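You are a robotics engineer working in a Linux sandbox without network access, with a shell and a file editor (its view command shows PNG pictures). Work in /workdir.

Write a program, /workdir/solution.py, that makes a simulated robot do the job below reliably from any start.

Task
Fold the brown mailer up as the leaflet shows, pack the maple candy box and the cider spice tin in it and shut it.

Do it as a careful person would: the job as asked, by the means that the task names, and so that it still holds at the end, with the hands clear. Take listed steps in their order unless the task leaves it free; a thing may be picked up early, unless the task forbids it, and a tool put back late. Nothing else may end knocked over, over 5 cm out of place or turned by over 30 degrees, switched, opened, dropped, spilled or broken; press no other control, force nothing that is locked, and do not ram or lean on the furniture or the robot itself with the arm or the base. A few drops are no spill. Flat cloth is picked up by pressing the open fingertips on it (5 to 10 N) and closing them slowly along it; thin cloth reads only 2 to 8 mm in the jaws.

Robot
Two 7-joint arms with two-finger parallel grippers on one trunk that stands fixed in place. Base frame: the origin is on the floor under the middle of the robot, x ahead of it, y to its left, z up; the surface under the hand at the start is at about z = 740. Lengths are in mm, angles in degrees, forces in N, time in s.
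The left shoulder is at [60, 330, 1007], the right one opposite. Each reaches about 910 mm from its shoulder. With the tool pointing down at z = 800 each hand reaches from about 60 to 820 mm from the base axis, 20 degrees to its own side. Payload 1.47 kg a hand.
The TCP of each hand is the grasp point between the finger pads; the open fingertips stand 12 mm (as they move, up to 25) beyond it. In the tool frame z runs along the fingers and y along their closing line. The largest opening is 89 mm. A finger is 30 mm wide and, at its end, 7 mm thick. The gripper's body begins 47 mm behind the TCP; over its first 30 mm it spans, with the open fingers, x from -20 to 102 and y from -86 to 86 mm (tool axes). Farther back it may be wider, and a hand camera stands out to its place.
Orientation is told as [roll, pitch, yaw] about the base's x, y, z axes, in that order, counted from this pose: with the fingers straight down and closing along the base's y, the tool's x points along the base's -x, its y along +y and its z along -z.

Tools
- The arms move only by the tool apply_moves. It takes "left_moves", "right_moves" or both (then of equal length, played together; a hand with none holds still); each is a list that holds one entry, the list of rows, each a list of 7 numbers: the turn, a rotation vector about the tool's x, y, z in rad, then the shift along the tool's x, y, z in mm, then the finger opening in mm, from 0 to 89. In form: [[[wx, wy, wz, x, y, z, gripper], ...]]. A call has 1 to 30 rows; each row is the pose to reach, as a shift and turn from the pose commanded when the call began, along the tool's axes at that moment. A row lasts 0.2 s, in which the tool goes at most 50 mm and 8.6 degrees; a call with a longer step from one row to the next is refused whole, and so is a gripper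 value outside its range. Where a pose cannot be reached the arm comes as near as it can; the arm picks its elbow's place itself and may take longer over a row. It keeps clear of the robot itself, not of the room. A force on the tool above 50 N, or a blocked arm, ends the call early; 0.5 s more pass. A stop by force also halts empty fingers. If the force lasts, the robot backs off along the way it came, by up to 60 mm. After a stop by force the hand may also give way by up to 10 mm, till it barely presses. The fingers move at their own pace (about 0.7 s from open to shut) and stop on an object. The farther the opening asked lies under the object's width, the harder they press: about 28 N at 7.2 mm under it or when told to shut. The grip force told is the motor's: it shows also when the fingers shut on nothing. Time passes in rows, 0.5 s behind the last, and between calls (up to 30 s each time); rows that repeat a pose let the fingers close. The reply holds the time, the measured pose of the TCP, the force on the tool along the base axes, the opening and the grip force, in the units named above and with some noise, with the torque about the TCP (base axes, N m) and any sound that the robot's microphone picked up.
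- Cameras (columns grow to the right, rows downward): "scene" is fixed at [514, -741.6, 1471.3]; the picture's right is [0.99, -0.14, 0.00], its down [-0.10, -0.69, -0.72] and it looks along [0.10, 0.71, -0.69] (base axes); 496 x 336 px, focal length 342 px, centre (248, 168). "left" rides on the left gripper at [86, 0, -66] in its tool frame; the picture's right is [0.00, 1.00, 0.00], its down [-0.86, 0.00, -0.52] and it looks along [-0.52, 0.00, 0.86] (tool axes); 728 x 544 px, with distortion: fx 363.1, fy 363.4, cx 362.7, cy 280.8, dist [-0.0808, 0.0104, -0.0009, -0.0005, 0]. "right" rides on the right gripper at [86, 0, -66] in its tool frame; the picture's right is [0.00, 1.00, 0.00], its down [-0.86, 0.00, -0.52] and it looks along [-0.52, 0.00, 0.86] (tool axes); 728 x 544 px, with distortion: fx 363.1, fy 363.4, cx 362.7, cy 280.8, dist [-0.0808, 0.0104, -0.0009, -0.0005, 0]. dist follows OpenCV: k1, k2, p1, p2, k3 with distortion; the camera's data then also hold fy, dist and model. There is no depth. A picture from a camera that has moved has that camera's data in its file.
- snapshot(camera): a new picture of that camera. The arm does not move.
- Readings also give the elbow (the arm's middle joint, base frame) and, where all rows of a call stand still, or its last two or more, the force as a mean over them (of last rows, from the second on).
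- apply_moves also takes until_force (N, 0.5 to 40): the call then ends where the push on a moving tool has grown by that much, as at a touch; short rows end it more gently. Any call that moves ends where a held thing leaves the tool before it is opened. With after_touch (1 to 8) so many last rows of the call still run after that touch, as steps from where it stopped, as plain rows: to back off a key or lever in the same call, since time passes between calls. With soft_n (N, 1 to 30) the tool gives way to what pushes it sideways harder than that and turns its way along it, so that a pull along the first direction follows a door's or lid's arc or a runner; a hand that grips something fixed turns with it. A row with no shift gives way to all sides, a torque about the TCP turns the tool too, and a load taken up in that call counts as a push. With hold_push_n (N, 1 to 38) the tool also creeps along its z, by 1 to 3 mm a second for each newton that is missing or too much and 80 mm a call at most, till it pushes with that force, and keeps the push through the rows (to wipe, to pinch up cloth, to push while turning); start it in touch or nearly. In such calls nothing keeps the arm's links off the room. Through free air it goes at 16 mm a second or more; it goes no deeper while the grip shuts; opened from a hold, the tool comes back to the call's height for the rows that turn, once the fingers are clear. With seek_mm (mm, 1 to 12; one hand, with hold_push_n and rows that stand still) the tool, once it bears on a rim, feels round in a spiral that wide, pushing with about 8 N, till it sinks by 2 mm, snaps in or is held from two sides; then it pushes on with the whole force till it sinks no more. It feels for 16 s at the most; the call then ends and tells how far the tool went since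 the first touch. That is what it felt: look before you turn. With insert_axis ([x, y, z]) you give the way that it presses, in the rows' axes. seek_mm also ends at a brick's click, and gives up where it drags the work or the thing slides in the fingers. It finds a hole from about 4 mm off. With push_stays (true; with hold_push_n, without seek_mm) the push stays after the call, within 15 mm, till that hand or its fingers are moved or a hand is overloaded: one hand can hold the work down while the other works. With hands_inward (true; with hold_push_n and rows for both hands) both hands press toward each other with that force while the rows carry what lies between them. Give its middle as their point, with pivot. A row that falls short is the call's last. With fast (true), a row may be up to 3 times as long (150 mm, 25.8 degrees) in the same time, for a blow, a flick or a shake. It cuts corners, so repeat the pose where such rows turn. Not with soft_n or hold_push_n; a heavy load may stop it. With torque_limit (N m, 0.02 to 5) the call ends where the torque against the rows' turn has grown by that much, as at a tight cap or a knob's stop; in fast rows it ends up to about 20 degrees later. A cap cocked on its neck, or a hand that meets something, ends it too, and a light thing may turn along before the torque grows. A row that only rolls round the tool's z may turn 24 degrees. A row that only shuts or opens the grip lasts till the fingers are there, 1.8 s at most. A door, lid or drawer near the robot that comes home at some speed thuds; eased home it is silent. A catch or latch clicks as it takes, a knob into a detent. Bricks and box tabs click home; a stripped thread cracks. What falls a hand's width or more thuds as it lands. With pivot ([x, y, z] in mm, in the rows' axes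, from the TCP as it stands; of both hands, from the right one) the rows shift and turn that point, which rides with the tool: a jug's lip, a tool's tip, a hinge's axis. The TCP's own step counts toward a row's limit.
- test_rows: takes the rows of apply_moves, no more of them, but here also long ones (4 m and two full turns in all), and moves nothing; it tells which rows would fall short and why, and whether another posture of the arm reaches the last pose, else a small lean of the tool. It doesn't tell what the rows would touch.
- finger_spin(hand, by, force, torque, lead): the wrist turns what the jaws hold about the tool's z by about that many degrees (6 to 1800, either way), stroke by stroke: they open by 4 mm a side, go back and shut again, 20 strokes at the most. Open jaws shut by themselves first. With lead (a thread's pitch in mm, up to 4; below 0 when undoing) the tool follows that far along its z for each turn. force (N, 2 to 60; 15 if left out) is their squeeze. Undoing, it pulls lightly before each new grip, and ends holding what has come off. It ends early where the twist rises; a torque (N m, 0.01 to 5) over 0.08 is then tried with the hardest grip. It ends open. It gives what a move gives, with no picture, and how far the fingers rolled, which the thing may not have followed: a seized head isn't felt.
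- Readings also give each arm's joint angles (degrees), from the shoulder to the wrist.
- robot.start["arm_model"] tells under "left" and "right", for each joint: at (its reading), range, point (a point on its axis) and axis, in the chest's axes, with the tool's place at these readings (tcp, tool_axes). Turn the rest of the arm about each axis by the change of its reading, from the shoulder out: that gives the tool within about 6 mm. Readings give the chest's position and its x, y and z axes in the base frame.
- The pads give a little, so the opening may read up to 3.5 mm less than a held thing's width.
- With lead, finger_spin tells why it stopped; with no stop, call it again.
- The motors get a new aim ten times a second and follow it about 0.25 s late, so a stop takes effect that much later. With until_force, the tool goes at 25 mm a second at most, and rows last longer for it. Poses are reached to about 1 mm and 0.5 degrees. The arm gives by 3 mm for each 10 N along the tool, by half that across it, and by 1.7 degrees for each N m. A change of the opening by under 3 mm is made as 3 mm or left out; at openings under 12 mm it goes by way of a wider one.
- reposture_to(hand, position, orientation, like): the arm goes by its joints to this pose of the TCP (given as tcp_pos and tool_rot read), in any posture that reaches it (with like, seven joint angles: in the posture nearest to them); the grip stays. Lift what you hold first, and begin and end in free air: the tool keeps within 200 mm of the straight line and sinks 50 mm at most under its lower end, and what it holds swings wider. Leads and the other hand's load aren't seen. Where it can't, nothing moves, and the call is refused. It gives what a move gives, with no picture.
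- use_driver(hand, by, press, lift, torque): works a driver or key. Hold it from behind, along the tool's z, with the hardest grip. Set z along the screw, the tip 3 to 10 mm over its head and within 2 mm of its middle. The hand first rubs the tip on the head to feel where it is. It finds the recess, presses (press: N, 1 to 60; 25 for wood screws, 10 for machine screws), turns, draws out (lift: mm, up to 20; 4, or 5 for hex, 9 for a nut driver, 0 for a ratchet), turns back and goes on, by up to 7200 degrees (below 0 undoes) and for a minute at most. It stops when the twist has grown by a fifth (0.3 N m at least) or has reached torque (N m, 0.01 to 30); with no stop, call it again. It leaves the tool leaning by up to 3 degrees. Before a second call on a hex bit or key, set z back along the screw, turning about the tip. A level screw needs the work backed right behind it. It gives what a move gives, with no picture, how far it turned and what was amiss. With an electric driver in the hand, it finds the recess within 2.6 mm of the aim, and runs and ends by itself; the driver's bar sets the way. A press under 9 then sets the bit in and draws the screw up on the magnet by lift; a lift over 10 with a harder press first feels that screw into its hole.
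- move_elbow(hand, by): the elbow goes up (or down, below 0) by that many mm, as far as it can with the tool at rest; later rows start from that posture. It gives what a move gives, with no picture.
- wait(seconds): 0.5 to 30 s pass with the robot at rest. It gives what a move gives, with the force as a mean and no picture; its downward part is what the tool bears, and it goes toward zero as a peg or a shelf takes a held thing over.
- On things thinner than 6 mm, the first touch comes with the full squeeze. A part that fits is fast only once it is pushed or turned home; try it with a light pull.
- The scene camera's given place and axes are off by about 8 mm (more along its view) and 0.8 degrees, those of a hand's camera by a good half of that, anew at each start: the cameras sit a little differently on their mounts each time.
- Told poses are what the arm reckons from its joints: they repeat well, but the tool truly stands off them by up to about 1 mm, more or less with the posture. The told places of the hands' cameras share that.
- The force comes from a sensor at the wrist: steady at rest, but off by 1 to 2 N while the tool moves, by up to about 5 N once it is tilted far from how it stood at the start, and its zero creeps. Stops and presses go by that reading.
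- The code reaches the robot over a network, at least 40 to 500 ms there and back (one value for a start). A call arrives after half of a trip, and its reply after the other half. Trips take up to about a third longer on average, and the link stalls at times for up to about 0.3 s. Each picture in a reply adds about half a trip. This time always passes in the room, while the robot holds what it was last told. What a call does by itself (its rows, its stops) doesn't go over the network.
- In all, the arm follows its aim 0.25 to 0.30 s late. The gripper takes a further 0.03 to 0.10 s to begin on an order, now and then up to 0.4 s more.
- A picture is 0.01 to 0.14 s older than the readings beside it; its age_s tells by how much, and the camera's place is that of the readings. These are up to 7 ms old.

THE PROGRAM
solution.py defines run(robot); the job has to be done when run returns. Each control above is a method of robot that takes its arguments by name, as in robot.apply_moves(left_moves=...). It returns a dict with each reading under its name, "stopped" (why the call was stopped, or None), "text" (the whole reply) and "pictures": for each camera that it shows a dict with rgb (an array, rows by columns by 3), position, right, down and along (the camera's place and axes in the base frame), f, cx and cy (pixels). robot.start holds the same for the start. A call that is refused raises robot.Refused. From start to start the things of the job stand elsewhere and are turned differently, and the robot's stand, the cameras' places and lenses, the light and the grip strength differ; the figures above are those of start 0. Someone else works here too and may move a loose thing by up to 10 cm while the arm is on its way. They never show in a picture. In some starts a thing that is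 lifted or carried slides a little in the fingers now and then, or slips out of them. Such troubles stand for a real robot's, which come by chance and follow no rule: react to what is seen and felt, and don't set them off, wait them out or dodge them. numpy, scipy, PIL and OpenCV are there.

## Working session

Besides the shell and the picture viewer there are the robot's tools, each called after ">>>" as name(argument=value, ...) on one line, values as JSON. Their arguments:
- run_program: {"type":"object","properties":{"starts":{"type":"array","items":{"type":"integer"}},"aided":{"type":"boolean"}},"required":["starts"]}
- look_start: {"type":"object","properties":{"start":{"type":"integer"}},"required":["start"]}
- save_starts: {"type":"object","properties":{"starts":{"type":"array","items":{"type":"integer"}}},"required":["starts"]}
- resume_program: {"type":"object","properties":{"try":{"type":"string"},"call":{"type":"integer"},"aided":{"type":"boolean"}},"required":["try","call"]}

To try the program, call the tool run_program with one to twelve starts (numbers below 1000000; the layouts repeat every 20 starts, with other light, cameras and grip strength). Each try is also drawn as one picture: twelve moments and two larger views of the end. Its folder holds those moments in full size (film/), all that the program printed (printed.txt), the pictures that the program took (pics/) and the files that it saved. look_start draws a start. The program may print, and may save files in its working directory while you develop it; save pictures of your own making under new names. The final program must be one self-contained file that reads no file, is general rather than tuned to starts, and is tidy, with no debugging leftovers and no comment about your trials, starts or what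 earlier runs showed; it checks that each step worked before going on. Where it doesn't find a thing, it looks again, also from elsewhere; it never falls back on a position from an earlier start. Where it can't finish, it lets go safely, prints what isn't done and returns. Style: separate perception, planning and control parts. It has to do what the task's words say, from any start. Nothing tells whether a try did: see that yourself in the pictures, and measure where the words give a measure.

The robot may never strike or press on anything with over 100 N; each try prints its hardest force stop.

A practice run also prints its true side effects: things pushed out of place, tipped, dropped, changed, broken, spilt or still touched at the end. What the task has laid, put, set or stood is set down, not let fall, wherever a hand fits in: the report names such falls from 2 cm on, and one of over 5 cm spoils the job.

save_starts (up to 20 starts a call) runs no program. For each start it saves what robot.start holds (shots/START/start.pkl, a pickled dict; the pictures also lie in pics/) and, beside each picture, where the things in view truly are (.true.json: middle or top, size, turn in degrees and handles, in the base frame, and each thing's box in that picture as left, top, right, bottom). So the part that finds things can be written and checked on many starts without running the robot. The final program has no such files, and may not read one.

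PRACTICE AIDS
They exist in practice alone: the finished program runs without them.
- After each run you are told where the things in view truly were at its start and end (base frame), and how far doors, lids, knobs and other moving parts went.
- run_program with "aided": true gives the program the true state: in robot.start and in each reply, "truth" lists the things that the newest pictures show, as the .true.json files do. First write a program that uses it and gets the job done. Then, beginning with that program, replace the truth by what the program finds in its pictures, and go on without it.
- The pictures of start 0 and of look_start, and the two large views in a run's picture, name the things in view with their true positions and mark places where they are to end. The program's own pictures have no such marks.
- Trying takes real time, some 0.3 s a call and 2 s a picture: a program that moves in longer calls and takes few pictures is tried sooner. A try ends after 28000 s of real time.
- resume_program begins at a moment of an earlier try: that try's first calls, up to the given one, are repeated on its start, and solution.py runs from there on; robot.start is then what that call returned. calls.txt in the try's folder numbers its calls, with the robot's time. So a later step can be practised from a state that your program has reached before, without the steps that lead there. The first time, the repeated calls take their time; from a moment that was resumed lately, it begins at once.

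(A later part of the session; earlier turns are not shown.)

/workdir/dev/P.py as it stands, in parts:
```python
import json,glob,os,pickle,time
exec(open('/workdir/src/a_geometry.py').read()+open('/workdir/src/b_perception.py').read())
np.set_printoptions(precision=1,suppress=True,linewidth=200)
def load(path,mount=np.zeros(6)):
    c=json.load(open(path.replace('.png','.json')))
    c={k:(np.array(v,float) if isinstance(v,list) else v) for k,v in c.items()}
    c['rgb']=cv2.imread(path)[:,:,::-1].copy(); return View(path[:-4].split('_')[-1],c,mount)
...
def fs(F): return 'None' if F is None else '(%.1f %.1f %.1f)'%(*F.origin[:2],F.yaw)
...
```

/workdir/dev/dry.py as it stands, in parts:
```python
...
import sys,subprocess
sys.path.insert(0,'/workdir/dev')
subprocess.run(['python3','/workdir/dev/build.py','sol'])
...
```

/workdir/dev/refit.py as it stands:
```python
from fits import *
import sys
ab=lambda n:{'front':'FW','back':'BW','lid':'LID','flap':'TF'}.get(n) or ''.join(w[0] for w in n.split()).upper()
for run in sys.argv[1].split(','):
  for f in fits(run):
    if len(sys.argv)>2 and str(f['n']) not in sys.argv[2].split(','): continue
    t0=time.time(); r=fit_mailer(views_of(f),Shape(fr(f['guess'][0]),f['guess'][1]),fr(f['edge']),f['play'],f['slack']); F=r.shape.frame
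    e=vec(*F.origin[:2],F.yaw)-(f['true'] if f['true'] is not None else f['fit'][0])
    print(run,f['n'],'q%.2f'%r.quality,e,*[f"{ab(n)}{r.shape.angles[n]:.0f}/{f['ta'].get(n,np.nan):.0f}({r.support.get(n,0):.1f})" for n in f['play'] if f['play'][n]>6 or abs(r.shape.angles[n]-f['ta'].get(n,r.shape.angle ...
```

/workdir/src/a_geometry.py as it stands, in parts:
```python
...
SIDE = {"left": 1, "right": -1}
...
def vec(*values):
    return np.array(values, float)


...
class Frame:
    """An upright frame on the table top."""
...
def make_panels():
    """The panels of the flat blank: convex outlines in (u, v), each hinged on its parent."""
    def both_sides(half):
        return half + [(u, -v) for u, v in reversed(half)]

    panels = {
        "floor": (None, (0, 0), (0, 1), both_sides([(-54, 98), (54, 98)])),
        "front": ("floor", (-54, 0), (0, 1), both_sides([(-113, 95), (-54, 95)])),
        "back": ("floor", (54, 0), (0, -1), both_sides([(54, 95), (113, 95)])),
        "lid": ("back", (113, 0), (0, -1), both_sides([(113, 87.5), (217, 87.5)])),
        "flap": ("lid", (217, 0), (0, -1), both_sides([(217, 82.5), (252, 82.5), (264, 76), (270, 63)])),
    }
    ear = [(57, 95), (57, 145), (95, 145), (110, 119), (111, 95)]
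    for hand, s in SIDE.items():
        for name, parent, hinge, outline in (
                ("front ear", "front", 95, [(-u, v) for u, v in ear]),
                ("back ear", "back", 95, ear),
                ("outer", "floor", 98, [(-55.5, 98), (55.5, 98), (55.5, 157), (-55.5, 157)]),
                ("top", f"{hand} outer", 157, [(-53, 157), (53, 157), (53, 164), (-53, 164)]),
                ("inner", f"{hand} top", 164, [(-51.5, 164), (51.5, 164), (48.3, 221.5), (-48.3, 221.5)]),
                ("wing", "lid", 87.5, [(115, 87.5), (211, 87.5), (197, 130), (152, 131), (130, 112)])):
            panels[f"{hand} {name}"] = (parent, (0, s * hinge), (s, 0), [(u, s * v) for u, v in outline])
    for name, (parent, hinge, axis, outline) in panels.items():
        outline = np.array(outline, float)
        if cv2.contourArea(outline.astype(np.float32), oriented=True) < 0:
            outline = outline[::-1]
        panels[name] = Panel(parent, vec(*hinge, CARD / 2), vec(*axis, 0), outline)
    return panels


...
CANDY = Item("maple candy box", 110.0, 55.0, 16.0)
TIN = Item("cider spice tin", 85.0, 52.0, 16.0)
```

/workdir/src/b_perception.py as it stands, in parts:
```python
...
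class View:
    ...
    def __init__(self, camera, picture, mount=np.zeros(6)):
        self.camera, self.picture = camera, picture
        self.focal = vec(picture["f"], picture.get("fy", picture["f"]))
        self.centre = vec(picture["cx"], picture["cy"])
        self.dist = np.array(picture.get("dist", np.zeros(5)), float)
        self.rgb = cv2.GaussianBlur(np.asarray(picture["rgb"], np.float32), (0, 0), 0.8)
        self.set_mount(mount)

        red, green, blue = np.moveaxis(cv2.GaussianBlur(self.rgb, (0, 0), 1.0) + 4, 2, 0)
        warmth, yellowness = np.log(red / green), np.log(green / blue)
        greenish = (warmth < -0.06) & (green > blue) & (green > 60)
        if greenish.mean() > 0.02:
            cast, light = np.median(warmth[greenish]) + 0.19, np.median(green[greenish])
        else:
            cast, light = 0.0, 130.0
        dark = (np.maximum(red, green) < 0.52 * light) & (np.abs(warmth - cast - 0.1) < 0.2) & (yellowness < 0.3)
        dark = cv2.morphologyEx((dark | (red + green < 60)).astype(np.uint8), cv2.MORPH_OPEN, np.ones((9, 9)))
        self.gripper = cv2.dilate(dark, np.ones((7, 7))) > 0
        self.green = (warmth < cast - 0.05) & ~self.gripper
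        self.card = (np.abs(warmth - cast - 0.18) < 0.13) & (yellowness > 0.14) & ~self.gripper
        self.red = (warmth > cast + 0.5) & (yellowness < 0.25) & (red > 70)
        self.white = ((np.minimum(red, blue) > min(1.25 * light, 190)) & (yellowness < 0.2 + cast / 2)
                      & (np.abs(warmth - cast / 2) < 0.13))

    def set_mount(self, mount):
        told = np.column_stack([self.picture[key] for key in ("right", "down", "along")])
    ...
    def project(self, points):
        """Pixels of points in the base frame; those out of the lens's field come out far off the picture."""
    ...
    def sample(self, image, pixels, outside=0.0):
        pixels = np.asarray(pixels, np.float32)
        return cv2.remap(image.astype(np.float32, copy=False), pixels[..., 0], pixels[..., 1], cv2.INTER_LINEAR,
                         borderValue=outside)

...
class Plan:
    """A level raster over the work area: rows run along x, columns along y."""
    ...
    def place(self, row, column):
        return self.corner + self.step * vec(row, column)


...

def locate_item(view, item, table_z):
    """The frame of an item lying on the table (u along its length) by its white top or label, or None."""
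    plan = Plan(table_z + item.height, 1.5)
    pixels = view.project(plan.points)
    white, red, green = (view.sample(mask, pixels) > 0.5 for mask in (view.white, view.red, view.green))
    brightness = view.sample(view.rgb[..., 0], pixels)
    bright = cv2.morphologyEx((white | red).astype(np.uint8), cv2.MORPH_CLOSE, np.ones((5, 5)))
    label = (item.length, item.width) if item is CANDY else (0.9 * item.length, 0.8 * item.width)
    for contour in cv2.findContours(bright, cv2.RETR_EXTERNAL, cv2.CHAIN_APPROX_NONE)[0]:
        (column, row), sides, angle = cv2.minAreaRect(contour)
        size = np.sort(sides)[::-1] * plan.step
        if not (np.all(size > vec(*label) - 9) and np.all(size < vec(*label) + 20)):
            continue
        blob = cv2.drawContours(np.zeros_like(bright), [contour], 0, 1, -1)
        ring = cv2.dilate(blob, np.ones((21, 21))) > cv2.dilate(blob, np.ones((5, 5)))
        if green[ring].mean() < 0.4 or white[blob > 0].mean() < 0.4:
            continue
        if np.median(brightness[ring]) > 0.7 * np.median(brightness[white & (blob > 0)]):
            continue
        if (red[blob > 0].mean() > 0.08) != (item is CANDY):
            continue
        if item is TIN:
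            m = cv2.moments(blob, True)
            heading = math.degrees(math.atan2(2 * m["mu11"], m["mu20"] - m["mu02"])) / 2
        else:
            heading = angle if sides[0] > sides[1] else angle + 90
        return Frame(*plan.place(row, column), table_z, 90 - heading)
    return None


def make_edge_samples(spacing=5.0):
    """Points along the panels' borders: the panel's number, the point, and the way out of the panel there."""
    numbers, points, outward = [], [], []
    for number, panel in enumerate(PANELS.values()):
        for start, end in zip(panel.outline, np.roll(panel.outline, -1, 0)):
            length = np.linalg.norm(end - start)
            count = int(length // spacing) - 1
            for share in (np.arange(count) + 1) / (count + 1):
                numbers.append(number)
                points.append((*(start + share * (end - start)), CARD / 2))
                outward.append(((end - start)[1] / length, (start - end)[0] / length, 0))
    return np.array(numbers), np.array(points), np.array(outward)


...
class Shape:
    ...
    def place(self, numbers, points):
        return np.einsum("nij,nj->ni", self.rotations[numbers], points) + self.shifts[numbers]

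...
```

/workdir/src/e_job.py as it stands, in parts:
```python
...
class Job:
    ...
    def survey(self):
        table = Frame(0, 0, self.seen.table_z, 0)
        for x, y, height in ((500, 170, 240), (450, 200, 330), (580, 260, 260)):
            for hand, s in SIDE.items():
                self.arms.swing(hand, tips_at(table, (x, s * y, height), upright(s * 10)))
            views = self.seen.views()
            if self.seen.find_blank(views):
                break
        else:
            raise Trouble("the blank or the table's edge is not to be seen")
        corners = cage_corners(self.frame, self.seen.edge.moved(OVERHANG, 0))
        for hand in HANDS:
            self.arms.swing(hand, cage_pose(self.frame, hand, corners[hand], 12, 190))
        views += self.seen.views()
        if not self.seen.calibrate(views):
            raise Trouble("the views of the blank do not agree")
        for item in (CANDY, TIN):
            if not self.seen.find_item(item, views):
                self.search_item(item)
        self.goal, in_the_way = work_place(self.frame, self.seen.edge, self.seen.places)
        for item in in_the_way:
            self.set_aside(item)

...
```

View /workdir/pics/a.png

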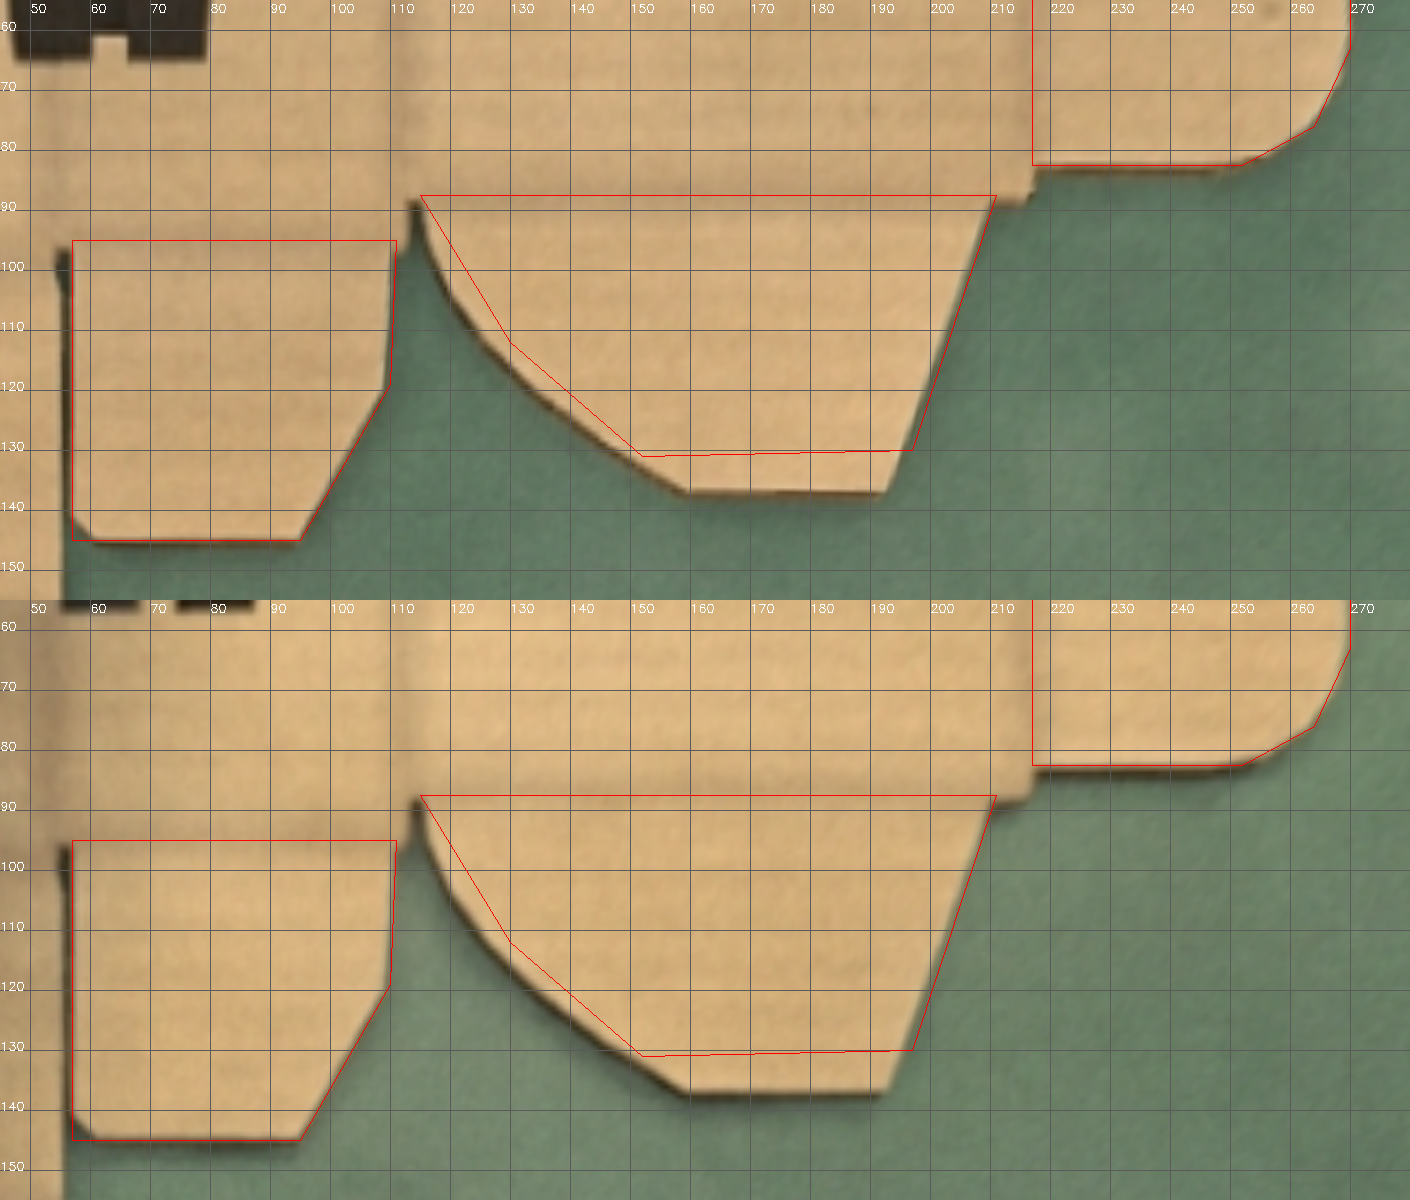

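```bash
cd /workdir; cat > dev/ed.py <<'E'
G,B,P,C,J=['/workdir/src/'+f for f in ('a_geometry.py','b_perception.py','c_planning.py','d_control.py','e_job.py')]
def sub(f,a,b):
    s=open(f).read(); assert s.count(a)==1,(f,s.count(a),a); open(f,'w').write(s.replace(a,b))
def between(f,a,b,new):
    s=open(f).read(); i=s.index(a); j=s.index(b,i) if b else len(s); open(f,'w').write(s[:i]+new+s[j:])
E
python3 - <<'E'
import sys; sys.path.insert(0,'/workdir/dev')
from ed import *
sub(G,'''                ("wing", "lid", 87.5, [(115, 87.5), (211, 87.5), (197, 130), (152, 131), (130, 112)])):''','''                ("wing", "lid", 87.5, wing)):''')
sub(G,'''    for hand, s in SIDE.items():
        for name''','''    wing = [(115, 87.5), (210.5, 87.5), (192.5, 136.7), (159, 136.7), (133, 119), (120, 103)]
    for hand, s in SIDE.items():
        for name''')
between(B,'def locate_item','def make_edge_samples','''def locate_item(view, item, table_z):
    """The frame of an item lying on the table (u along its length) by its white top or label, or None."""
    plan = Plan(table_z + item.height, 1.5)
    pixels = view.project(plan.points)
    white, pale, red, green = (view.sample(mask, pixels) > 0.5
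                               for mask in (view.white, view.pale, view.red, view.green))
    brightness = view.sample(view.rgb[..., 0], pixels)
    label = vec(item.length, item.width) * ((1, 1) if item is CANDY else (0.9, 0.8))
    for face in (white, white | pale):
        bright = cv2.morphologyEx((face | red).astype(np.uint8), cv2.MORPH_CLOSE, np.ones((5, 5)))
        for contour in cv2.findContours(bright, cv2.RETR_EXTERNAL, cv2.CHAIN_APPROX_NONE)[0]:
            (column, row), sides, angle = cv2.minAreaRect(contour)
            size = np.sort(sides)[::-1] * plan.step
            if np.any(size < label - 9) or np.any(size > label + 20):
                continue
            blob = cv2.drawContours(np.zeros_like(bright), [contour], 0, 1, -1)
            ring = cv2.dilate(blob, np.ones((21, 21))) > cv2.dilate(blob, np.ones((5, 5)))
            inside = blob > 0
            if (inside.sum() * plan.step ** 2 < 0.7 * size.prod() or green[ring].mean() < 0.4
                    or face[inside].mean() < 0.4 or (red[inside].mean() > 0.08) != (item is CANDY)
                    or np.median(brightness[ring]) > 0.7 * np.median(brightness[face & inside])):
                continue
            if item is TIN:
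                m = cv2.moments(blob, True)
                heading = math.degrees(math.atan2(2 * m["mu11"], m["mu20"] - m["mu02"])) / 2
            else:
                heading = angle if sides[0] > sides[1] else angle + 90
            return Frame(*plan.place(row, column), table_z, 90 - heading)
    return None


''')
sub(B,'''                      & (np.abs(warmth - cast / 2) < 0.13))
''','''                      & (np.abs(warmth - cast / 2) < 0.13))
        self.pale = (green > 0.7 * light) & (np.abs(warmth - cast - 0.02) < 0.09) & (yellowness < 0.25 + cast / 2)
''')
E
cat > /tmp/m.py <<'E'
import sys; sys.path.insert(0,'/workdir/dev')
from P import *
ims=[]
for n in ('281','283','285'):
    v=load(f'/workdir/runs/035_start0/pics/{n}_left.png'); print(fs(locate_item(v,CANDY,740)))
    ims.append(np.dstack([v.white,v.pale,v.red]).astype(np.uint8)[::2,::2]*255)
cv2.imwrite('/workdir/pics/a.png',np.hstack(ims))
E
python3 /tmp/m.py; cd dev; python3 refit.py 034,035
```

```text
(568.1 287.0 -34.9)
(568.3 287.0 -34.7)
None
034 15 q0.88 [-0.3  0.1 -0.2]
034 21 q0.97 [ 0.  -0.8 -0.7]
034 35 q0.87 [ 0.6 -0.3 -0.3] LID-5/-0(0.0) BW76/73(0.0)
034 43 q0.81 [ 1.5 -0.6  0.1] LID-4/-0(0.0)
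034 51 q0.78 [ 0.2 -0.3 -0.3] LID-4/-0(0.0) FW80/80(0.9)
034 62 q0.70 [ 0.1  0.8 -0.3] LID-3/-0(0.0) LBE90/90(0.8) LFE93/91(0.9) FW75/72(0.7) BW74/62(0.9)
034 70 q0.80 [ 0.4 -0.2 -0.3]
034 81 q0.76 [ 0.1 -0.3 -0.4] RFE97/98(0.9) RBE95/96(1.0)
034 88 q0.72 [ 0.5 -0.4 -0.4] BW77/74(1.0)
035 68 q0.79 [ 0.4 -0.4 -0.5]
035 73 q0.77 [ 0.4 -0.2 -0.4] BW75/74(0.0)
035 84 q0.83 [ 0.1 -0.4 -0.2] RFE98/99(1.0) RBE90/90(1.0)
035 91 q0.78 [ 0.6 -0.3 -0.2] BW75/74(1.0) FW81/81(0.7)
035 98 q0.78 [ 0.5 -0.3 -0.5] RO45/nan(0.8)
035 104 q0.79 [ 0.8  0.4 -0.3] BW90/91(1.0) FW93/92(0.9)
035 123 q0.90 [ 0.6 -0.6 -0.6]
035 133 q0.91 [ 0.5 -0.6 -0.2]
035 139 q0.80 [ 0.1  0.6 -0.2]
035 157 q0.87 [ 0.4 -0.3 -0.5]
035 167 q0.87 [ 0.3 -0.  -0.6]
035 173 q0.83 [-0.1  0.4 -0.4]
035 182 q0.83 [-0.3  0.3 -0.3] LW96/nan(1.0)
035 190 q0.77 [ 1.1 -1.1 -0.1] LW102/90(0.0)
035 199 q0.79 [ 0.9 -0.8 -0.1] RW97/nan(1.0)
035 208 q0.80 [ 0.8 -1.  -0.1] TF65/nan(0.6)
035 214 q0.89 [ 0.2 -0.4 -0.3]
```

View /workdir/pics/a.png

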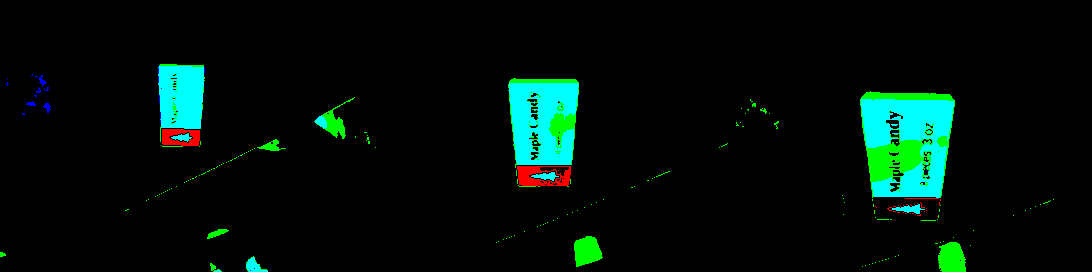

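```bash
cd /workdir; ls; ls src dev runs | head -120; wc -l src/*
```

```text
dev
pics
runs
shots
solution.py
src
start0
dev:
P.py
__pycache__
all.py
all2.py
all3.py
all3b.py
build.py
dry.py
ed.py
fake.py
fits.py
hooks.py
kin.py
lib.py
lid.py
model.py
ovl.py
refit.py
sheet.py
sol.py
stages.py
vis.py

runs:
002_start5
003_start0
004_start0
005_start0
006_start0
007_start0
008_start0
009_start0
010_start0
011_start0
012_start0
013_start0
014_start0
015_start0
016_start0
017_start0
018_start0
019_start0
020_start0
021_start0
022_start0
023_start0
024_start0
025_start0
026_start0
027_start0
028_start0
029_start0
030_start0
031_start0
032_start0
033_start0
034_start0
035_start0

src:
a_geometry.py
b_perception.py
c_planning.py
d_control.py
e_job.py
  140 src/a_geometry.py
  406 src/b_perception.py
  380 src/c_planning.py
  211 src/d_control.py
  442 src/e_job.py
 1579 total
```

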